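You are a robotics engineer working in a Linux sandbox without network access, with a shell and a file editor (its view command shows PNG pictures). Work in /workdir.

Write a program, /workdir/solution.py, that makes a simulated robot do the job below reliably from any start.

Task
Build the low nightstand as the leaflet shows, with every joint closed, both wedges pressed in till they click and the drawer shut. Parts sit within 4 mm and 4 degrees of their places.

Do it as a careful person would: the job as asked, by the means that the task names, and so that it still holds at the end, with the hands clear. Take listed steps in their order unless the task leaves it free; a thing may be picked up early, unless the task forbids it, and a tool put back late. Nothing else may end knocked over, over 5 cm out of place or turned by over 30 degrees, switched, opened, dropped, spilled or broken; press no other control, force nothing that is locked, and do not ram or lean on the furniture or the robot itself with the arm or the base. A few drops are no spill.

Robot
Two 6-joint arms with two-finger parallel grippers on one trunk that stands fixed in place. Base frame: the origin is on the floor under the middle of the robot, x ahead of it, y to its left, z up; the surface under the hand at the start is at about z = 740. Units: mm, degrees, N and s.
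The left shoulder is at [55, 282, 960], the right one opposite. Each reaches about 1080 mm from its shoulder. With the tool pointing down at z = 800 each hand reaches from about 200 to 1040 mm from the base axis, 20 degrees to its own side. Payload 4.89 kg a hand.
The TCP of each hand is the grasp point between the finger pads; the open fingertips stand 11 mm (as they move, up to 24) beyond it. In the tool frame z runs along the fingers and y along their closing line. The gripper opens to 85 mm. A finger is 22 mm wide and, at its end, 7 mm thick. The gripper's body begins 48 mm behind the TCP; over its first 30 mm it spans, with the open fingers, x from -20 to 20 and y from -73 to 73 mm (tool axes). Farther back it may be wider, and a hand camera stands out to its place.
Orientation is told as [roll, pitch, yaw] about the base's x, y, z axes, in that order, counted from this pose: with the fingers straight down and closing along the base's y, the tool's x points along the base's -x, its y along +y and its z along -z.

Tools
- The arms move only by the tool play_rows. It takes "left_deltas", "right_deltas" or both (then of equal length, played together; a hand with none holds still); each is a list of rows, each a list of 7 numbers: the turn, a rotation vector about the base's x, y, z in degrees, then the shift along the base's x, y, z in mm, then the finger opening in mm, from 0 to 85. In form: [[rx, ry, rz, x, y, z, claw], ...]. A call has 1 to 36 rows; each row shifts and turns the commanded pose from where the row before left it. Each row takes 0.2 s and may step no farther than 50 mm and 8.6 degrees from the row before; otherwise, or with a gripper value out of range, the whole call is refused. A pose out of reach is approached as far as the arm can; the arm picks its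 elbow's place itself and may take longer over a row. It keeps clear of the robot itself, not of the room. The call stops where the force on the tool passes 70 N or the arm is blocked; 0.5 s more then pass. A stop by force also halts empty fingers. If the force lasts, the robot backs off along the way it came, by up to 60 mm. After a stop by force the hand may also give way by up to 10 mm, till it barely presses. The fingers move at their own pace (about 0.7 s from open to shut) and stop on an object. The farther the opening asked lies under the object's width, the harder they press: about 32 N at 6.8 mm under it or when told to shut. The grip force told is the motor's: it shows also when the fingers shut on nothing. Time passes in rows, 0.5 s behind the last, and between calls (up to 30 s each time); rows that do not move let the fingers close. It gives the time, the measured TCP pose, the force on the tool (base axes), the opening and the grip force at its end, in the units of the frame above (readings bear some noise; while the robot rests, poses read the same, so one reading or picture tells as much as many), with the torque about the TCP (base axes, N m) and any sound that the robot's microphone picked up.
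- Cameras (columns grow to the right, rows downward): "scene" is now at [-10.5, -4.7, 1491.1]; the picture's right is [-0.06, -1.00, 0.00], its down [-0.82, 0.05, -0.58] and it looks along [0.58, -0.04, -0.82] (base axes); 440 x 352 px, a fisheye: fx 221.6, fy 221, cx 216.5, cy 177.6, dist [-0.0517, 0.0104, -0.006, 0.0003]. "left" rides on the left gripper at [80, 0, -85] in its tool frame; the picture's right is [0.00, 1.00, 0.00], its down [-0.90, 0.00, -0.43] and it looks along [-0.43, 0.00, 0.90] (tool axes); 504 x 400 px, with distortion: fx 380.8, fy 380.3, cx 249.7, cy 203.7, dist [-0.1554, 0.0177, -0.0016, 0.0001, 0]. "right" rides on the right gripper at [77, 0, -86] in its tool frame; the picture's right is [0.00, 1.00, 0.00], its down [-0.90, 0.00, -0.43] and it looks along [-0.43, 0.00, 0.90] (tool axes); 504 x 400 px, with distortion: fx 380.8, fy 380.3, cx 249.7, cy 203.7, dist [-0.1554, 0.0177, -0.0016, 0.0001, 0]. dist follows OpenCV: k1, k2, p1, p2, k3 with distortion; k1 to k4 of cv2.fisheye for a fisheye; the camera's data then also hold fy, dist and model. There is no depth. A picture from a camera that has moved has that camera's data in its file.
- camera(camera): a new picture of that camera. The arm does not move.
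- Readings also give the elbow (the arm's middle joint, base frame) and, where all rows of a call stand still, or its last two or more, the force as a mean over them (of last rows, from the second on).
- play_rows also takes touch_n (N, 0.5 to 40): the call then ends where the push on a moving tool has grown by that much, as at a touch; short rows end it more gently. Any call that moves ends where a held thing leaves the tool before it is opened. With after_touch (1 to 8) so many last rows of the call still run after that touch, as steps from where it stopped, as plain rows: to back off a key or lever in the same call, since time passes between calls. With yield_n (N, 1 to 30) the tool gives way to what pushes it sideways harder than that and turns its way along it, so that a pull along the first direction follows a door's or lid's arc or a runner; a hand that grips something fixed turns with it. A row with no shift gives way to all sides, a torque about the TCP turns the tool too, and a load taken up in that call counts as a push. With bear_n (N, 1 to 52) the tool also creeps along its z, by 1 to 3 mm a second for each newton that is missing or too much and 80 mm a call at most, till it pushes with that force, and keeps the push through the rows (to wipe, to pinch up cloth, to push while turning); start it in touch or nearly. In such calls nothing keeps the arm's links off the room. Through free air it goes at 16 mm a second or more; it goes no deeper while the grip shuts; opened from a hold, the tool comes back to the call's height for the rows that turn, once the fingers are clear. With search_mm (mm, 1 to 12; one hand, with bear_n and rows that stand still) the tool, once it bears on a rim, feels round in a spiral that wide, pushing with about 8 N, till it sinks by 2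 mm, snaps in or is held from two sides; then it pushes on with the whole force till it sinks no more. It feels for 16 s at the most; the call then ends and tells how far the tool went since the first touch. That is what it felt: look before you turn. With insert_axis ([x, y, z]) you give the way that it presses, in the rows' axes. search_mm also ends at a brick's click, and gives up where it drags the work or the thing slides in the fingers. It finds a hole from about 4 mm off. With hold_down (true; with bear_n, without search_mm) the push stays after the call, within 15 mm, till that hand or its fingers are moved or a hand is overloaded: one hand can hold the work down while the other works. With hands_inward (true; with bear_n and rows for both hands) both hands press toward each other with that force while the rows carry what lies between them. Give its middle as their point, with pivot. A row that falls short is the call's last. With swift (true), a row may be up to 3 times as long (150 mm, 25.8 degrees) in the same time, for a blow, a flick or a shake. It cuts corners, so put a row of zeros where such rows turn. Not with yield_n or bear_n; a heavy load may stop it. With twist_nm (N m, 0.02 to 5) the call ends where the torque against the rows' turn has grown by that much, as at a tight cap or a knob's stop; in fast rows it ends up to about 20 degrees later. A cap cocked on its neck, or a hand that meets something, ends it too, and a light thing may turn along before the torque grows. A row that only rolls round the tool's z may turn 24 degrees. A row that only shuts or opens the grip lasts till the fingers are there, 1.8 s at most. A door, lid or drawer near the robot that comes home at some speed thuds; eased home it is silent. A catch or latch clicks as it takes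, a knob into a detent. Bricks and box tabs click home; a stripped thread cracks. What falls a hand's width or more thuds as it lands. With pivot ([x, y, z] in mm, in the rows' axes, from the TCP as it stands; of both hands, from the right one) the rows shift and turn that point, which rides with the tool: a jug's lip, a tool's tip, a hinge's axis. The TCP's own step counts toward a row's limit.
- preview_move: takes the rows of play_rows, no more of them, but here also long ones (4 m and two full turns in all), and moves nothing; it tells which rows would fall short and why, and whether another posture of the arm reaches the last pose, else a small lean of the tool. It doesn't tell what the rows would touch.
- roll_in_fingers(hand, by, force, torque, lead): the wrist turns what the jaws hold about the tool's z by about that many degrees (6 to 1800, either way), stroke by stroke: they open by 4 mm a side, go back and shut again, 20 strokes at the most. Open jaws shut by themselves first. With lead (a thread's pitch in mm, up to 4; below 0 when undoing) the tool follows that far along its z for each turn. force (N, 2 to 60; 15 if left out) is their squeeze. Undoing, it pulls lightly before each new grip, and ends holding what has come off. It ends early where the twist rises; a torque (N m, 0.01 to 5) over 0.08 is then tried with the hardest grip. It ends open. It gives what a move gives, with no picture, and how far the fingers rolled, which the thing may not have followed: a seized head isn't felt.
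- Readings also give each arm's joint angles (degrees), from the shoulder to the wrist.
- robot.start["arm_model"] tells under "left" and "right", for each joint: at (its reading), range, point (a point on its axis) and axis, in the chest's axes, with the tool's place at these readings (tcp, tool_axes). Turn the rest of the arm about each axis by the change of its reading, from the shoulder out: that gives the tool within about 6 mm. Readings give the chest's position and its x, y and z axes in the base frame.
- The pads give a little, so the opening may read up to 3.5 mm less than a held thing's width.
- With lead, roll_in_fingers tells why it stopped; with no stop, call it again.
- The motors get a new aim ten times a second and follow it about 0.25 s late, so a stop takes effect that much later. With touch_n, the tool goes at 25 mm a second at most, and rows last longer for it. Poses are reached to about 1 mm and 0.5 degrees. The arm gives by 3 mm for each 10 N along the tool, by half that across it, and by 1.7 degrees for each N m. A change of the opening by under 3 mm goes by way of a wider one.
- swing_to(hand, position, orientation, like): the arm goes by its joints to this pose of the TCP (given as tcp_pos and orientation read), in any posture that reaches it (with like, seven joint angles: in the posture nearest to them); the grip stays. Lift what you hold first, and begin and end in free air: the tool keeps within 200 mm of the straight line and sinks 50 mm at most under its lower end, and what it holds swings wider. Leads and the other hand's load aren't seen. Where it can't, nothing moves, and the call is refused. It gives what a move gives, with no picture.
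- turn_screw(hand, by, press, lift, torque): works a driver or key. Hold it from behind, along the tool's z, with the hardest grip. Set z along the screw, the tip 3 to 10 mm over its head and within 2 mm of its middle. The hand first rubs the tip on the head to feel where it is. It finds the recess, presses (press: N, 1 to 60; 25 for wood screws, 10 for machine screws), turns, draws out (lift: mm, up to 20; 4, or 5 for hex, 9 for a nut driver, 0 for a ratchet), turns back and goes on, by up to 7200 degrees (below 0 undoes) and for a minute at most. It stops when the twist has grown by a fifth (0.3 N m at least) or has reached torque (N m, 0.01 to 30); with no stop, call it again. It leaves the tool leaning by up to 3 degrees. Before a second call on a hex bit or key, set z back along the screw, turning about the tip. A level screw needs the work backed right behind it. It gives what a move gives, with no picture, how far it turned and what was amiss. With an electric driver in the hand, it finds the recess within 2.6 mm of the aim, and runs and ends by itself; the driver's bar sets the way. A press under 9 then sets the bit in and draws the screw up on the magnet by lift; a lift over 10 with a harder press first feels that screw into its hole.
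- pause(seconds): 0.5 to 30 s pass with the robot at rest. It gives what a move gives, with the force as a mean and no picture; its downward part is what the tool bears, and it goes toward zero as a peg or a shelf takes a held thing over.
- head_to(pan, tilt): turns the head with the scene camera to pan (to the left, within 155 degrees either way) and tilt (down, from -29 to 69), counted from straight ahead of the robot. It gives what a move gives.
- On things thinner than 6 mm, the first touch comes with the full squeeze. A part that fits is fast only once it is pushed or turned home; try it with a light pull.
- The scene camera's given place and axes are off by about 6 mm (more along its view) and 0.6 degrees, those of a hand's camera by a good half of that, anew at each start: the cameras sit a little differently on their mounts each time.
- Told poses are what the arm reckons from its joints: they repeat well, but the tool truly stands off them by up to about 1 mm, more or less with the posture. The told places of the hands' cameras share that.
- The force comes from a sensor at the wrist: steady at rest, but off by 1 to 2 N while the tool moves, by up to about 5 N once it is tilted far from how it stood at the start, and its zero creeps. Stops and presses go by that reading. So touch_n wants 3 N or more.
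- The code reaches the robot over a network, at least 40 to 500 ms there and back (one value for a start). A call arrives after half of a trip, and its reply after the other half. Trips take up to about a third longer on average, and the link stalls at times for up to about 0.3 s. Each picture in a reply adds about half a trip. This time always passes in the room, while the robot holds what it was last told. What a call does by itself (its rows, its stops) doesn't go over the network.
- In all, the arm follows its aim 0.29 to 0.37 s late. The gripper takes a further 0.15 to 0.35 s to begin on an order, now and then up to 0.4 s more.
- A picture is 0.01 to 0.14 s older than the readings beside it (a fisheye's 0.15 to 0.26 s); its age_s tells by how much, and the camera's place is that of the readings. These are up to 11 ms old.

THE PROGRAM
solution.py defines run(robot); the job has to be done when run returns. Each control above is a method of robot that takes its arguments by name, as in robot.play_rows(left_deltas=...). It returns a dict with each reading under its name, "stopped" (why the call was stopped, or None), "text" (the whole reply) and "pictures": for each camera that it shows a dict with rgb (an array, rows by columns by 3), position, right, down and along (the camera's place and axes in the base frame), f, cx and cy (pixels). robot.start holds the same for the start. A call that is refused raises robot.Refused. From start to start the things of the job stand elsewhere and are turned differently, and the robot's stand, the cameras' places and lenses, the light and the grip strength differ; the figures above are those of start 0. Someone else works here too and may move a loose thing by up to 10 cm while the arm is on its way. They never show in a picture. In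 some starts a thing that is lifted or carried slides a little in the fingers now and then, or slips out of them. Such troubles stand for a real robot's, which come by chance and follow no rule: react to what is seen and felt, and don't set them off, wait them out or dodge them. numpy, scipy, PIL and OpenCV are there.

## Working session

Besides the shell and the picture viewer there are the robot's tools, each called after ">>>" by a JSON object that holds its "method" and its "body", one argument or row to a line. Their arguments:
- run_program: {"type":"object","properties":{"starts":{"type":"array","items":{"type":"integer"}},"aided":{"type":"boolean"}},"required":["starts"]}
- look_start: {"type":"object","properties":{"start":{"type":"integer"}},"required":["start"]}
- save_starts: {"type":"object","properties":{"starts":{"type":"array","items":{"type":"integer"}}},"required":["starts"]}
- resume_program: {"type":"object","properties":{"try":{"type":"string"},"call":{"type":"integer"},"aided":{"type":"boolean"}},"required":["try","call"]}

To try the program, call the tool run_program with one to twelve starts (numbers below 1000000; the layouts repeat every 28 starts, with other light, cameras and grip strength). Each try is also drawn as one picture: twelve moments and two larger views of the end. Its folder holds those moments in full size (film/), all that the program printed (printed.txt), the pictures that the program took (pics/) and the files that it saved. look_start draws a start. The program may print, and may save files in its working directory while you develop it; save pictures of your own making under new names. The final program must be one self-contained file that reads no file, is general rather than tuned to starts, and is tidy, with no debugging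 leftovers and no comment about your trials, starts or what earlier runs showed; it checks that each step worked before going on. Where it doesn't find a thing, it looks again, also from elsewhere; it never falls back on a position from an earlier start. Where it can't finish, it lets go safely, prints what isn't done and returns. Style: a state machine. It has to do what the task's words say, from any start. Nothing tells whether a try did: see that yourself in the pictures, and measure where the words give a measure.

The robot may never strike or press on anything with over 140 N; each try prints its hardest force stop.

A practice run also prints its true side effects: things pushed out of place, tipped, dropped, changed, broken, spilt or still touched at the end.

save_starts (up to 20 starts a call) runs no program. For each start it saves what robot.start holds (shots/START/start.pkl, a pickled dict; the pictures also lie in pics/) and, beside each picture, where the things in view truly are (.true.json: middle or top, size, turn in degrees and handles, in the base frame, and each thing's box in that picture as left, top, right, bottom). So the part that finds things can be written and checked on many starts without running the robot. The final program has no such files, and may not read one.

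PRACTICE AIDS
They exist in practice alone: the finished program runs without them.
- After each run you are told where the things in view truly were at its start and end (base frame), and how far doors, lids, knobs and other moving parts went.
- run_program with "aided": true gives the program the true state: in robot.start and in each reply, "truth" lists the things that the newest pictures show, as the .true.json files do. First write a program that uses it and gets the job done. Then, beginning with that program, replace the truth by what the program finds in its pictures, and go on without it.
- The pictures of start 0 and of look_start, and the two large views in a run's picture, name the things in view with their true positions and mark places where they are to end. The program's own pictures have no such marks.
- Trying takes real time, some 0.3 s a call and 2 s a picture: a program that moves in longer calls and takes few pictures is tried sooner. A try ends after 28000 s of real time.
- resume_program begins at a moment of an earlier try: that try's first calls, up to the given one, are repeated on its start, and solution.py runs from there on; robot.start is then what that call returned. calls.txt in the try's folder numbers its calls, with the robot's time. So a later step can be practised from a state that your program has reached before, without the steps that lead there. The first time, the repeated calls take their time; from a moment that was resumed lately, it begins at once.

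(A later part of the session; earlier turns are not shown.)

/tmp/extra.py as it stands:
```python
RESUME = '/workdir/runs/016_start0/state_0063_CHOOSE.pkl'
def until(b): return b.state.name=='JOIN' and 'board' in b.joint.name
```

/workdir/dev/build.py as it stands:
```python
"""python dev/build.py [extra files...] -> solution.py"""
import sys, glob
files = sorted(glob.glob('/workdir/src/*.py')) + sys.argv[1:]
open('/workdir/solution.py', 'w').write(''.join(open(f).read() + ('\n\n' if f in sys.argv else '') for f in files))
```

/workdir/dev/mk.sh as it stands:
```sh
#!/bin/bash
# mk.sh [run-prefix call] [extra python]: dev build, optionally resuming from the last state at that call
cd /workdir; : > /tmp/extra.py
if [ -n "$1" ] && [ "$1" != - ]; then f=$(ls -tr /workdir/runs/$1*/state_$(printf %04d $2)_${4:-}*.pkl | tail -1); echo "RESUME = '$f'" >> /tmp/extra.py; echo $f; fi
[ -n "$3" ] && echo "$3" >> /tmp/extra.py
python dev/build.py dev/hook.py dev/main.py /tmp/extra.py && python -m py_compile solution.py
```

```bash
cd /workdir; cat src/i_handling.py src/j_joints.py
```

```text
# ---------------------------------------------------------------------------
# Picking up, putting down and passing on
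# ---------------------------------------------------------------------------
def roomy_opening(hand, tool, width, without=()):
    """The widest of a few openings with which the fingers can go to the tool pose or leave it."""
    tools = [tool @ shift(z=-back) for back in (0, 15, 30)]
    for spare in (26, 16):
        obstacles = hand.bench.solids(without)
        if Space(hand.arm, obstacles, width + spare).tool_clearance(tools, 5).min() >= 3:
            return width + spare
    return width + FINGER_GAP


def come_before(hand, part, grasp, opening, spread):
    """Brings the hand to just short of a pose in the part's frame, and after a last look tells where that pose is."""
    expected = part.pose @ grasp
    hand.approach(expected @ shift(z=-BACK_OFF), opening)
    confirm([hand.look()], part, spread)
    tool = part.pose @ grasp
    distance, angle = gap(tool, expected)
    if distance > 14 or angle > 7:
        raise Moved(f"the {part.name} has moved")
    if distance > 3 or angle > 2:
        hand.glide(tool @ shift(z=-BACK_OFF), 8)
    return tool


def take(hand, part, grasp, width, spread=SETTLED):
    """Closes the hand on a part."""
    opening = roomy_opening(hand, part.pose @ grasp, width)
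    hand.glide(come_before(hand, part, grasp, opening, spread), 8, touch_n=12)
    hand.grip(0)
    if not width - 4 < hand.width < width + 2.5:
        raise Trouble(f"the {hand.side} hand did not get hold of the {part.name}")
    part.clamped, part.held_width = width, hand.width


def attach(hand, part, grasp):
    """Notes that a part goes with the hand from now on; the pads have centred it and squared it up."""
    off = inv(hand.pose) @ part.pose @ grasp
    part.carrier, hand.load = hand, part
    part.local = small_move(np.append(off[:3, 3], turn_vector(off[:3, :3])) * (1, 0, 1, 0, 1, 0)) @ inv(grasp)


def pick_up(hand, part, grasp, width):
    take(hand, part, grasp, width, SETTLED if is_level(part) else ASKEW)
    part.rested = part.pose
    attach(hand, part, grasp)
    hand.glide(moved(hand.pose, LIFT * Z), 8)
    check_hold(hand)


def check_hold(hand):
    """Looks how the part sits between the pads."""
    view = hand.look()
    confirm([view], hand.load, HELD)
    return view


def let_go(hand, carrier=None):
    """Opens the hand and draws it back from the part."""
    part = hand.load
    part.pass_to(carrier)
    hand.load = None
    withdraw(hand, part.clamped)


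def withdraw(hand, width):
    hand.grip(roomy_opening(hand, hand.pose, width))
    hand.glide(hand.pose @ shift(z=-BACK_OFF), 12)


def set_down(hand, pose):
    part = hand.load
    hand.approach(hand.tool_for(moved(pose, LIFT * Z)))
    check_hold(hand)
    hand.glide(hand.tool_for(moved(pose, 12 * Z)), 8)
    if not hand.line(hand.tool_for(moved(pose, -8 * Z)), 3, touch_n=4):
        raise Trouble(f"the {part.name} met no surface")
    part.pose, part.rested = pose, None
    let_go(hand)
    confirm([hand.look()], part, SETTLED)


def lay_aside(hand):
    """Puts what the hand holds down on some free place."""
    if hand.load:
        transfer = Transfer(hand.bench, hand.load)
        costs, moves = transfer.regrasps(transfer.present(), transfer.any, kinds=[True])
        if moves:
            set_down(hand, moves[best_of(costs)].station)


def lower_and_let_go(hand):
    """Lowers what the hand holds onto whatever is under it."""
    if hand.load:
        hand.line(moved(hand.pose, (TABLE_Z - 5 - hand.load.corners[:, 2].min()) * Z), 5, touch_n=5)
        let_go(hand)


def hand_over(giver, pose, grasp, width):
    part, taker = giver.load, giver.other
    giver.approach(giver.tool_for(pose))
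    check_hold(giver)
    given = part.clamped
    take(taker, part, grasp, width, (4, 2, 4, 1, 3, 1))
    giver.load = None
    attach(taker, part, grasp)
    withdraw(giver, given)
    giver.park()
    check_hold(taker)


def slide(part, hand, tool, by):
    """Slides a part over the table under the fingertips."""
    hand.glide(come_before(hand, part, inv(part.pose) @ tool, 0, SETTLED), 10, touch_n=12)
    if not hand.line(moved(hand.pose, -24 * Z), 4, touch_n=12):
        raise Lost(part)
    before = hand.pose
    hand.line(moved(hand.pose, by), 8, bear_n=16 + DENSITY * part.shape.volume, insert_axis=[0, 0, -1])
    part.pose = moved(part.pose, (hand.pose - before)[:3, 3] * (1, 1, 0))
    hand.glide(moved(hand.pose, 15 * Z), 8)
    hand.glide(hand.pose @ shift(z=-BACK_OFF), 15)
    confirm([hand.look()], part, RESTING)


def tow(bench, post, path):
    """Draws the base along the path by one of its posts, with whatever lies on it."""
    base = bench.base
    riders = [part for part in bench.loose() if rides(part.pose, part.shape)]
    try:
        for part in riders:
            part.pass_to(base)
        hand, grasp, width, path = towing_hold(bench, post, path)
        take(hand, post, grasp, width, SEATED)
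        hold = inv(base.pose) @ moved(hand.pose, 1.5 * Z)
        counts = [int(gap(a @ hold, b @ hold)[0] / 10 + gap(a, b)[1] / 3) + 1 for a, b in zip(path, path[1:])]
        stopped = hand.play([blend(a, b, (i + 1) / count) @ hold
                             for a, b, count in zip(path, path[1:], counts) for i in range(count)])
        reached = hand.pose @ inv(hold)
        base.pose = shift(*reached[:2, 3], TABLE_Z) @ spin(Z, heading(reached))
        withdraw(hand, width)
        survey_base(bench, RESTING)
    finally:
        for part in riders:
            part.pass_to(None)
    if stopped:
        raise Trouble(f"towing the base was stopped: {stopped}")


# ---------------------------------------------------------------------------
# The joints, in the base's frame
# ---------------------------------------------------------------------------
class Joint:
    """The place of one part in the nightstand, and the way of putting it there."""
    shape = None
    turns = [np.eye(4)]   # the turns that leave the part the same
    inward = -Z           # the direction in which it goes home
    way = ()              # shifts from the seat: where the hand lets go, places it passes, where it starts
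    entry = ()            # the shift at which the part is about to meet its mates
    tips = ()             # the points of the part that have to find their way in
    play = (1, 1, 4)      # and by how much they may miss it
    pushes = (6, 12)      # the forces with which the hand tries to bring it in
    drop = 2.5            # how far it may be short of its depth when it is let go
    button = ()           # the point at which it is pressed home
    press_force = 20      # and how hard

    def __init__(self, bench, name, seat, mates=()):
        self.bench, self.name, self.seat, self.mates = bench, name, seat, mates
        self.part, self.presses, self.closed = None, 0, False

    def preference(self, grasps):
        """Costs of grasps that do not suit the joint."""
        return 0.0

    def guides(self):
        """The things that the part goes into, with their leeway."""
        return {mate.part: SEATED for mate in self.mates} or {self.bench.base: SETTLED}

    def aim(self, by=(0, 0, 0)):
        """The seat so shifted, where the mates as last seen put it."""
        nominal = shift(*by) @ self.seat
        tips = place(nominal, self.tips)
        errors = [mate.part.local @ inv(mate.seat) for mate in self.mates if mate.part] or [np.eye(4)]
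        if len(errors) == 1:
            middle, found, yaw = tips.mean(0), place(errors[0], tips.mean(0)), heading(errors[0])
        else:
            nearest = [tips[norm(tips[:, :2] - mate.seat[:2, 3], axis=1).argmin()] for mate in self.mates]
            ends = np.array([place(error, tip) for error, tip in zip(errors, nearest)])
            middle, found = np.mean(nearest, 0), ends.mean(0)
            yaw = np.degrees(np.cross(unit(nearest[1] - nearest[0]), unit(ends[1] - ends[0]))[2])
        return self.bench.base.pose @ shift(*found) @ spin(Z, yaw) @ shift(*-middle) @ nominal

    def costs(self, transfer, among):
        """For each of the part's turns, the costs of making the joint with each hold."""
        among = among + self.preference(transfer.grasps)
        return np.array([among + transfer.along([self.aim(by) @ same for by in self.way], among) for same in self.turns])

    def error(self, part, by=(0, 0, 0)):
        """How far the part's tips are from the seat so shifted, in the base's axes."""
        return (place(part.pose, self.tips) - place(self.aim(by), self.tips)) @ self.bench.base.pose[:3, :3]

    def short(self, part, by=(0, 0, 0)):
        """How far the part has yet to go to the seat so shifted."""
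        return -(self.error(part, by) @ self.inward).min()

    def in_line(self, part, by):
        """Whether the part is within so many mm of its way in."""
        errors = self.error(part)
        return (norm(np.cross(errors, self.inward), axis=1).max() < by and gap(part.pose, self.aim())[1] < 1.5 * by
                and self.short(part) < norm(self.entry) + by - 4)

    def question(self, part, spread, scales):
        return Question({part: spread, **self.guides()}, self.bench.things, place(part.pose, self.tips),
                        self.bench.base.pose[:3, :3].T / np.array(scales)[:, None])

    def measure(self, hand):
        """Finds how the held part stands to its mates, with the other hand's camera too if need be."""
        views = [check_hold(hand)]
        question = self.question(hand.load, HELD, self.play)
        question.add(views[0])
        confirm_all(views + look_into(question, [hand.other], 0.6, 2), question.spreads)

    def align(self, hand, by):
        """Brings the held part to the seat so shifted, to within the arm's finest steps."""
        aim = self.aim(by)
        hand.glide(hand.tool_for(aim), 5)
        for _ in range(4):
            pose = hand.load.pose
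            askew = np.abs(turn_vector(aim[:3, :3] @ pose[:3, :3].T)).max() > 0.36
            off = (place(aim, self.tips) - place(pose, self.tips)).mean(0)
            if not askew and np.abs(off).max() < 0.62:
                return
            hand.glide(hand.tool_for(aim if askew else moved(pose, off * (np.abs(off) > 0.5))), 5)

    def make(self, hand):
        """Puts the held part in and lets go of it."""
        part = hand.load
        hand.approach(hand.tool_for(self.aim(self.way[-1])))
        for _ in range(4):
            self.measure(hand)
            self.align(hand, self.entry)
            start = hand.pose
            if self.insert(hand, part):
                break
            hand.glide(start, 6)
        else:
            raise Trouble(f"the {self.name} does not go in")
        self.receive(part)
        let_go(hand, self.bench.base)

    def receive(self, part):
        self.part, self.presses = part, 0

    def advance(self, hand, length, step, force):
        """Moves the hand inward till it has gone so far or pushes so hard."""
        return hand.line(moved(hand.pose, length * self.bench.base.pose[:3, :3] @ self.inward), step, touch_n=force)

    def insert(self, hand, part):
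        """Moves the part in till it bears, and tells whether it is then as deep as it should be."""
        for push in self.pushes:
            if self.short(part, self.way[0]) > 1.5:
                self.advance(hand, self.short(part, self.way[0]) + 1 + push / 3, 4, push)
        return self.short(part, self.way[0]) < self.drop

    def inspect(self):
        """Finds how the part that was put in sits."""
        part, hand = self.part, min(self.bench.hands, key=lambda hand: gap(hand.pose, self.part.pose)[0])
        left_at = self.error(part).mean(0) @ self.inward
        part.pose = self.aim(self.inward * left_at * (self.inward[2] == 0))
        spread = np.array(ASKEW) + 5 * np.append(np.abs(self.inward), np.zeros(3))
        question, views = self.question(part, spread, (2, 2, 2) - np.abs(self.inward)), [hand.look()]
        question.add(views[0])
        views += look_into(question, self.bench.hands, 0.7, 2)
        here = self.error(part).mean(0) @ self.inward
        confirm(views, part, spread, [np.append(self.inward * (-depth - here), np.zeros(3))
                                      for depth in np.arange(0, norm(self.entry), 7)])
        confirm_all(views, question.spreads)

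    def is_home(self):
        return self.short(self.part) < 2

    def press(self):
        """Presses the part home with the fingertips."""
        part, inward = self.part, self.bench.base.pose[:3, :3] @ self.inward
        self.presses += 1
        found = fingertips_on(self.bench, part, place(part.pose, self.button), inward, self.short(part) * inward)
        if not found:
            raise Trouble(f"no hand can press the {self.name} home")
        hand, tool = found
        hand.glide(come_before(hand, part, inv(part.pose) @ tool, 0, ASKEW), 10, touch_n=12)
        start = hand.pose
        self.push_home(hand, self.short(part) + 20)
        part.pose = moved(part.pose, inward * np.clip((hand.pose - start)[:3, 3] @ inward - 8, 0, self.short(part)))
        hand.glide(moved(hand.pose, -20 * inward), 10)
        hand.glide(hand.pose @ shift(z=-BACK_OFF), 15, touch_n=12)

    def push_home(self, hand, length):
        self.advance(hand, length + self.press_force / 3, 4, self.press_force)


class PostJoint(Joint):
    shape, way, entry, tips = POST, [(0, 0, 0), (0, 0, 48)], (0, 0, 38), [(0, 0, -34)]
    drop, button = 14, (0, 0, 298)

    def preference(self, grasps):
        heights, upward = grasps.poses[:, 2, 3], grasps.poses[:, 2, 2]
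        return np.where((heights < 140) & (upward < 0.05), np.maximum(heights - 80, 0) / 60, np.inf)


class BoardJoint(Joint):
    shape, tips = BOARD, [(0, -121.5, 0), (0, 121.5, 0)]
    turns = [np.eye(4), spin(Z, 180), shift(z=90) @ spin(X, 180), shift(z=90) @ spin(Y, 180)]
    play, drop, button = (0.7, 1.5, 4), 10, (0, 0, 90)

    def __init__(self, bench, name, seat, mates):
        super().__init__(bench, name, seat, mates)
        depth = mates[0].seat[2, 3] + POST.solids[0, 2, 1] - seat[2, 3]
        self.way, self.entry = [(0, 0, 4), (0, 0, depth / 2), (0, 0, depth + 38)], (0, 0, depth + 4)


class ArmJoint(Joint):
    way, entry, tips = [(0, 0, 0), (0, 0, 34), (-12, 0, 40)], (0, 0, 32), [(0, 0, 0)]
    button = (-24, 0, 28)

    def __init__(self, bench, name, shape, post):
        super().__init__(bench, name, shift(*post.seat[:3, 3] + POST.solids[0, 2, 1] * Z), [post])
        self.shape = shape


class WedgeJoint(Joint):
    shape, turns = WEDGE, [np.eye(4), spin(Z, 180)]
    way, entry, tips = [(0, 0, 6), (0, 0, 32)], (0, 0, 20), [(0, 0, 0)]
    pushes, drop, button, press_force = (6,), 5, (0, 0, 34), 40

    def receive(self, part):
        super().receive(part)
        self.clicks_before = self.bench.clicks

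    def guides(self):
        arm = self.mates[0]
        return {arm.part: SEATED, arm.mates[0].part: SEATED}

    def is_home(self):
        return self.bench.clicks > self.clicks_before


class PanelJoint(Joint):
    shape, tips = PANEL, [(0, -122.5, 0), (0, 122.5, 0)]
    turns = [np.eye(4), spin(Z, 180), shift(z=14) @ spin(X, 180), shift(z=14) @ spin(Y, 180)]
    way, entry = [(0, 0, 0), (0, 0, 45)], (0, 0, 32)
    play, pushes, drop, button = (2.5, 1.5, 4), (5,), 6, (0, 0, 14)


class DrawerJoint(Joint):
    shape, tips, inward = DRAWER, [(195, -112.8, 0), (195, 112.8, 0)], X
    way, entry = [(-60, 0, 0), (-140, 0, 4), (-220, 0, 5)], (-203, 0, 5)
    play, pushes, drop, button, press_force = (5, 2, 3), (10,), 10, (-18, 0, 35), 10

    def insert(self, hand, part):
        if not super().insert(hand, part):
            return False
        hand.line(moved(hand.pose, -9 * Z), 3, touch_n=4)
        return True


def leaflet(bench):
    """The joints in the order in which they are to be made."""
    posts = [PostJoint(bench, "right post", shift(110, -133, 38)),
             PostJoint(bench, "left post", shift(110, 133, 38) @ spin(Z, 180))]
    boards = [BoardJoint(bench, f"{name} back board", shift(110, 0, 38 + 90 * level), posts)
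              for level, name in enumerate(("lowest", "middle", "top"))]
    arms = [ArmJoint(bench, "left side arm", LEFT_ARM, posts[1]), ArmJoint(bench, "right side arm", RIGHT_ARM, posts[0])]
    wedges = [WedgeJoint(bench, f"{side} wedge", shift(z=12) @ arm.seat, [arm]) for side, arm in zip(("left", "right"), arms)]
    return [*posts, *boards, *arms, *wedges, PanelJoint(bench, "top panel", shift(10, 0, 308), arms),
            DrawerJoint(bench, "drawer", shift(-106, 0, 235), arms)]
```

```bash
cd /workdir; cat src/z_machine.py
```

```text
# ---------------------------------------------------------------------------
# The state machine
# ---------------------------------------------------------------------------
State = enum.Enum("State", "SURVEY CHOOSE PLAN SLIDE PICK_UP SET_DOWN HAND_OVER JOIN CHECK PRESS TOW RECOVER FIND LEAVE END")
MOST_TROUBLES, MOST_STATES = 14, 120   # for one joint


class Builder:
    """Each state has a method of its name, which does its work and gives the next state."""

    def __init__(self, robot):
        self.bench = Bench(robot)
        self.joints = leaflet(self.bench)
        self.state, self.troubles, self.states = State.SURVEY, [], 0
        self.joint = self.part = self.path = self.step = self.grasps = None
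        self.missing = {}   # things to be looked for, and how far from where they were

    def advance(self):
        self.states += 1
        if len(self.troubles) > MOST_TROUBLES or self.states > MOST_STATES:
            self.state = State.LEAVE
        try:
            self.state = getattr(self, self.state.name.lower())()
        except Trouble as trouble:
            print(f"{self.state.name}: {trouble}")
            self.troubles.append((self.state, trouble))
            self.state = State.RECOVER

    def survey(self):
        survey(self.bench)
        return State.CHOOSE

    def choose(self):
        """Settles what is next: a joint, or the towing of the base, or a part that is in the way of that."""
        bench, open_joints = self.bench, [joint for joint in self.joints if not joint.closed]
        if not open_joints:
            return State.LEAVE
        self.joint, self.path, bench.attempt = open_joints[0], None, None
        if self.joint.part:
            return State.CHECK
        held = [hand.load for hand in bench.hands if hand.load]
        if self.joints[0].closed and off_site(bench.base) > (2 if self.joints[1].closed and len(self.troubles) < 4 else 1):
            self.path = towing_path(bench, self.joints[0].part)
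            swept = Solids.of(BASE, np.array(self.path))
            parts = held or [part for part in bench.loose() if not rides(part.pose, part.shape)
                             and swept.clearance(Solids.of(part.shape, part.pose), 9).min() < 8]
            if not parts:
                return State.TOW
            self.part = min(parts, key=lambda part: part.middle[0])
        elif held:
            self.part, self.path = held[0], None if held[0].shape is self.joint.shape else [bench.base.pose]
        elif self.part not in bench.loose(self.joint.shape):
            self.part = min(bench.loose(self.joint.shape), key=lambda part: abs(part.middle[1]))
        self.joint = next(joint for joint in open_joints if joint.shape is self.part.shape)
        return State.PLAN

    def plan(self):
        """Settles the next thing to do with the part."""
        bench, part, joint = self.bench, self.part, self.joint
        transfer = Clearing(bench, part, self.path) if self.path else Transfer(bench, part)
        self.grasps, self.step = transfer.grasps, None
        if not transfer.held:
            if self.path and part.shape is not POST:
                self.step = best_slide(bench, part, transfer.slide_cost)
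            elif joint is self.joints[0] and joint.costs(transfer, transfer.any).min() > 4:
                self.step = best_slide(bench, bench.base, functools.partial(cost_with_base_slid, transfer, joint))
            if not self.step and not np.isfinite(transfer.present()).any():
                self.step = best_slide(bench, part, Transfer(bench, part).slide_cost)
            if self.step:
                return State.SLIDE
        costs = None if self.path else joint.costs(transfer, transfer.any)
        self.step = transfer.aside(joint) if self.path else transfer.first_step(costs.min(0))
        if self.step is None:
            raise Trouble(f"there is no way to get the {part.name} to its place")
        if not transfer.held:
            return State.PICK_UP
        if self.step.station is None:
            part.local = part.local @ inv(joint.turns[costs[:, self.step.hold[0], -1].argmin()])
            return State.JOIN
        return State.SET_DOWN if self.step.taken is None else State.HAND_OVER

    def slide(self):
        slide(*self.step)
        return State.CHOOSE

    def pick_up(self):
        side, grasp = self.step.hold
        pick_up(self.bench.hands[side], self.part, self.grasps.poses[grasp], self.grasps.widths[grasp])
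        return State.PLAN

    def set_down(self):
        set_down(self.part.carrier, self.step.station)
        return State.CHOOSE

    def hand_over(self):
        grasp = self.step.taken
        hand_over(self.part.carrier, self.step.station, self.grasps.poses[grasp], self.grasps.widths[grasp])
        return State.PLAN

    def join(self):
        self.joint.make(self.part.carrier)
        return State.CHECK

    def check(self):
        joint = self.joint
        joint.inspect()
        if joint.in_line(joint.part, 4):
            if joint.is_home():
                joint.closed, self.troubles, self.states, self.bench.failed = True, [], 0, []
                return State.CHOOSE
            if joint.presses < 3:
                return State.PRESS
        self.reopen(joint.part)
        raise Trouble(f"the {joint.name} does not sit as it should")

    def reopen(self, part):
        """Takes a part for loose again."""
        for joint in self.joints:
            if joint.part is part:
                joint.part, joint.closed = None, False
        part.pass_to(None)

    def press(self):
        self.joint.press()
        return State.CHECK

    def tow(self):
        tow(self.bench, self.joints[0].part, self.path)
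        return State.CHOOSE

    def recover(self):
        """Gets the hands clear, and notes what has to be looked for or done in another way."""
        bench, (state, trouble) = self.bench, self.troubles[-1]
        if isinstance(trouble, Slipped):
            if state is State.JOIN and self.joint.in_line(trouble.thing, 8):
                trouble.thing.pass_to(bench.base)
                self.joint.receive(trouble.thing)
            else:
                self.missing[trouble.thing] = 200
        elif isinstance(trouble, Lost):
            thing = trouble.thing
            if thing.carrier is bench.base and state is State.CHECK and thing is self.joint.part:
                self.reopen(thing)
            if not isinstance(thing.carrier, Hand):
                self.missing[thing.carrier or thing] = 120
        elif bench.attempt and not isinstance(trouble, Moved):
            bench.failed.append(bench.attempt)
        for hand in bench.hands:
            hand.retreat()
        return State.SURVEY if state is State.SURVEY else State.FIND

    def find(self):
        if not self.missing:
            return State.CHOOSE
        thing, reach = next(iter(self.missing.items()))
        find_again(self.bench, thing, reach)
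        del self.missing[thing]
        return State.FIND

    def leave(self):
        """Lets go of what is still held, takes the hands away and tells what is not done."""
        for hand in self.bench.hands:
            for action in (lay_aside, lower_and_let_go, Hand.park):
                try:
                    action(hand)
                except Trouble as trouble:
                    print(f"LEAVE: {trouble}")
        undone = [joint.name for joint in self.joints if not joint.closed]
        print("Not done: " + ", ".join(undone) if undone else "The nightstand is built.")
        return State.END


def run(robot):
    builder = Builder(robot)
    while builder.state is not State.END:
        builder.advance()
```

```bash
cd /workdir; cp -r src bak/src_2; dev/mk.sh - 0 "def until(b): return sum(j.closed for j in b.joints)>=3 or ROBOT.t>900"; tail -3 solution.py
```

```text
def until(b): return sum(j.closed for j in b.joints)>=3 or ROBOT.t>900
```

>>> {"method": "run_program", "body": {
  "starts": [0,1,2,3],
  "aided": true
}}

```text
start 0: the program ran to its end; ended at 407 s after 147 calls; force stops 0; side effects: none; picture: runs/025_start0/film.png
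truly, at the start (base frame, mm): nightstand base middle [954.0, -114.0, 759.0], turned -86.0 degrees; grooved post middle [923.0, -309.0, 755.0], turned -90.0 degrees; left side arm middle [781.0, -579.0, 765.0], turned 148.0 degrees; grooved post middle [899.0, -381.0, 755.0], turned -89.0 degrees; right side arm middle [951.0, -552.0, 765.0], turned 29.0 degrees; back board middle [900.0, 97.0, 791.0], turned 0.0 degrees; back board middle [900.0, 147.0, 791.0], turned 0.0 degrees; back board middle [900.0, 197.0, 791.0], turned 0.0 degrees; lugged top panel middle [900.0, 247.0, 861.0], turned 0.0 degrees; oak-fronted drawer box middle [919.0, 404.0, 790.0], turned 173.0 degrees; walnut wedge middle [753.0, -80.0, 765.0], turned -90.0 degrees; walnut wedge middle [753.0, -140.0, 765.0], turned -90.0 degrees
truly, at the end (base frame, mm): nightstand base middle [776.0, -338.0, 759.0], turned -180.0 degrees; grooved post middle [634.0, -458.0, 893.0], turned 0.0 degrees; left side arm middle [759.0, -619.0, 765.0], turned 149.0 degrees; grooved post middle [765.0, -317.0, 794.0], turned -122.0 degrees; right side arm middle [911.0, -636.0, 765.0], turned 37.0 degrees; back board middle [900.0, 97.0, 791.0], turned 0.0 degrees; back board middle [900.0, 147.0, 791.0], turned 0.0 degrees; back board middle [900.0, 197.0, 791.0], turned 0.0 degrees; lugged top panel middle [900.0, 247.0, 861.0], turned 0.0 degrees; oak-fronted drawer box middle [919.0, 404.0, 790.0], turned 173.0 degrees
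PICK_UP: the right hand was stopped: stopped in row 9 (right hand): the force on the tool changed by as much as was asked; the commanded pose now lies on the row's line, as far along as the tool got
PICK_UP: the post is not where it was
TOW: the base is not where it was
TOW: there is no hold by which to tow the base
TOW: there is no hold by which to tow the base
TOW: there is no hold by which to tow the base
TOW: there is no hold by which to tow the base
TOW: there is no hold by which to tow the base
TOW: there is no hold by which to tow the base
TOW: there is no hold by which to tow the base
TOW: there is no hold by which to tow the base
TOW: there is no hold by which to tow the base
TOW: there is no hold by which to tow the base
TOW: there is no hold by which to tow the base
TOW: there is no hold by which to tow the base
TOW: there is no hold by which to tow the base
TOW: there is no hold by which to tow the base
Not done: left post, lowest back board, middle back board, top back board, left side arm, right side arm, left wedge, right wedge, top panel, drawer
calls 147 t 406.9 made 1

start 1: the program ran to its end; ended at 415 s after 141 calls; force stops 0; side effects: none; picture: runs/025_start1/film.png
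truly, at the start (base frame, mm): nightstand base middle [962.0, -100.0, 759.0], turned -89.0 degrees; grooved post middle [910.0, -301.0, 755.0], turned -92.0 degrees; left side arm middle [780.0, -553.0, 765.0], turned 154.0 degrees; grooved post middle [917.0, -397.0, 755.0], turned -90.0 degrees; right side arm middle [944.0, -587.0, 765.0], turned 34.0 degrees; back board middle [900.0, 97.0, 791.0], turned 0.0 degrees; back board middle [900.0, 147.0, 791.0], turned 0.0 degrees; back board middle [900.0, 197.0, 791.0], turned 0.0 degrees; lugged top panel middle [900.0, 247.0, 861.0], turned 0.0 degrees; oak-fronted drawer box middle [897.0, 423.0, 790.0], turned -176.0 degrees; walnut wedge middle [753.0, -80.0, 765.0], turned -90.0 degrees; walnut wedge middle [753.0, -140.0, 765.0], turned -90.0 degrees
truly, at the end (base frame, mm): nightstand base middle [778.0, -345.0, 759.0], turned 179.0 degrees; grooved post middle [633.0, -463.0, 893.0], turned -1.0 degrees; left side arm middle [764.0, -620.0, 765.0], turned 154.0 degrees; grooved post middle [712.0, -309.0, 791.0], turned -120.0 degrees; right side arm middle [933.0, -634.0, 765.0], turned 35.0 degrees; back board middle [900.0, 97.0, 791.0], turned 0.0 degrees; back board middle [900.0, 147.0, 791.0], turned 0.0 degrees; back board middle [900.0, 197.0, 791.0], turned 0.0 degrees; lugged top panel middle [900.0, 247.0, 861.0], turned 0.0 degrees; oak-fronted drawer box middle [897.0, 423.0, 790.0], turned -176.0 degrees
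TOW: the base is not where it was
FIND: the base is not where it was
TOW: there is no hold by which to tow the base
TOW: there is no hold by which to tow the base
TOW: there is no hold by which to tow the base
TOW: there is no hold by which to tow the base
TOW: there is no hold by which to tow the base
TOW: there is no hold by which to tow the base
TOW: there is no hold by which to tow the base
TOW: there is no hold by which to tow the base
TOW: there is no hold by which to tow the base
TOW: there is no hold by which to tow the base
TOW: there is no hold by which to tow the base
TOW: there is no hold by which to tow the base
TOW: there is no hold by which to tow the base
Not done: left post, lowest back board, middle back board, top back board, left side arm, right side arm, left wedge, right wedge, top panel, drawer
calls 141 t 414.7 made 1

start 2: the program ran to its end; ended at 312 s after 129 calls; force stops 0; side effects: none; picture: runs/025_start2/film.png
truly, at the start (base frame, mm): nightstand base middle [926.0, -108.0, 759.0], turned -80.0 degrees; grooved post middle [905.0, -315.0, 755.0], turned -89.0 degrees; left side arm middle [789.0, -572.0, 765.0], turned 156.0 degrees; grooved post middle [907.0, -379.0, 755.0], turned -90.0 degrees; right side arm middle [1094.0, -554.0, 765.0], turned 19.0 degrees; back board middle [900.0, 97.0, 791.0], turned 0.0 degrees; back board middle [900.0, 147.0, 791.0], turned 0.0 degrees; back board middle [900.0, 197.0, 791.0], turned 0.0 degrees; lugged top panel middle [900.0, 247.0, 861.0], turned 0.0 degrees; oak-fronted drawer box middle [918.0, 409.0, 790.0], turned 175.0 degrees; walnut wedge middle [753.0, -80.0, 765.0], turned -90.0 degrees; walnut wedge middle [753.0, -140.0, 765.0], turned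 -90.0 degrees
truly, at the end (base frame, mm): nightstand base middle [786.0, -325.0, 760.0], turned 176.0 degrees; grooved post middle [635.0, -434.0, 893.0], turned -5.0 degrees; left side arm middle [779.0, -619.0, 765.0], turned 156.0 degrees; grooved post middle [727.0, -344.0, 788.0], turned -122.0 degrees; right side arm middle [1094.0, -554.0, 765.0], turned 19.0 degrees; back board middle [900.0, 97.0, 791.0], turned 0.0 degrees; back board middle [900.0, 147.0, 791.0], turned 0.0 degrees; back board middle [900.0, 197.0, 791.0], turned 0.0 degrees; lugged top panel middle [900.0, 247.0, 861.0], turned 0.0 degrees; oak-fronted drawer box middle [918.0, 409.0, 790.0], turned 175.0 degrees
TOW: the base is not where it was
PLAN: there is no way to get the right side arm to its place
PLAN: there is no way to get the right side arm to its place
PLAN: there is no way to get the right side arm to its place
PLAN: there is no way to get the right side arm to its place
PLAN: there is no way to get the right side arm to its place
PLAN: there is no way to get the right side arm to its place
PLAN: there is no way to get the right side arm to its place
PLAN: there is no way to get the right side arm to its place
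PLAN: there is no way to get the right side arm to its place
PLAN: there is no way to get the right side arm to its place
PLAN: there is no way to get the right side arm to its place
PLAN: there is no way to get the right side arm to its place
PLAN: there is no way to get the right side arm to its place
PLAN: there is no way to get the right side arm to its place
Not done: left post, lowest back board, middle back board, top back board, left side arm, right side arm, left wedge, right wedge, top panel, drawer
calls 129 t 311.7 made 1

start 3: the program ran to its end; ended at 910 s after 249 calls; force stops 0; side effects: none; picture: runs/025_start3/film.png
truly, at the start (base frame, mm): nightstand base middle [950.0, -111.0, 759.0], turned -85.0 degrees; grooved post middle [907.0, -327.0, 755.0], turned -89.0 degrees; left side arm middle [788.0, -560.0, 765.0], turned 163.0 degrees; grooved post middle [943.0, -390.0, 755.0], turned -91.0 degrees; right side arm middle [943.0, -592.0, 765.0], turned 27.0 degrees; back board middle [900.0, 97.0, 791.0], turned 0.0 degrees; back board middle [900.0, 147.0, 791.0], turned 0.0 degrees; back board middle [900.0, 197.0, 791.0], turned 0.0 degrees; lugged top panel middle [900.0, 247.0, 861.0], turned 0.0 degrees; oak-fronted drawer box middle [898.0, 414.0, 790.0], turned 174.0 degrees; walnut wedge middle [753.0, -80.0, 765.0], turned -90.0 degrees; walnut wedge middle [753.0, -140.0, 765.0], turned -90.0 degrees
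truly, at the end (base frame, mm): nightstand base middle [777.0, -338.0, 759.0], turned -180.0 degrees; grooved post middle [634.0, -457.0, 893.0], turned 0.0 degrees; left side arm middle [773.0, -628.0, 765.0], turned 164.0 degrees; grooved post middle [731.0, -300.0, 793.0], turned -59.0 degrees; right side arm middle [943.0, -592.0, 765.0], turned 27.0 degrees; back board middle [900.0, 97.0, 791.0], turned 0.0 degrees; back board middle [900.0, 147.0, 791.0], turned 0.0 degrees; back board middle [900.0, 197.0, 791.0], turned 0.0 degrees; lugged top panel middle [900.0, 247.0, 861.0], turned 0.0 degrees; oak-fronted drawer box middle [898.0, 414.0, 790.0], turned 174.0 degrees
PICK_UP: the post is not where it was
TOW: the base is not where it was
FIND: the base is not where it was
FIND: the base is not where it was
FIND: the base is not where it was
FIND: the base is not where it was
FIND: the base is not where it was
FIND: the base is not where it was
FIND: the base is not where it was
FIND: the base is not where it was
FIND: the base is not where it was
FIND: the base is not where it was
FIND: the base is not where it was
FIND: the base is not where it was
calls 249 t 909.6 made 1
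```

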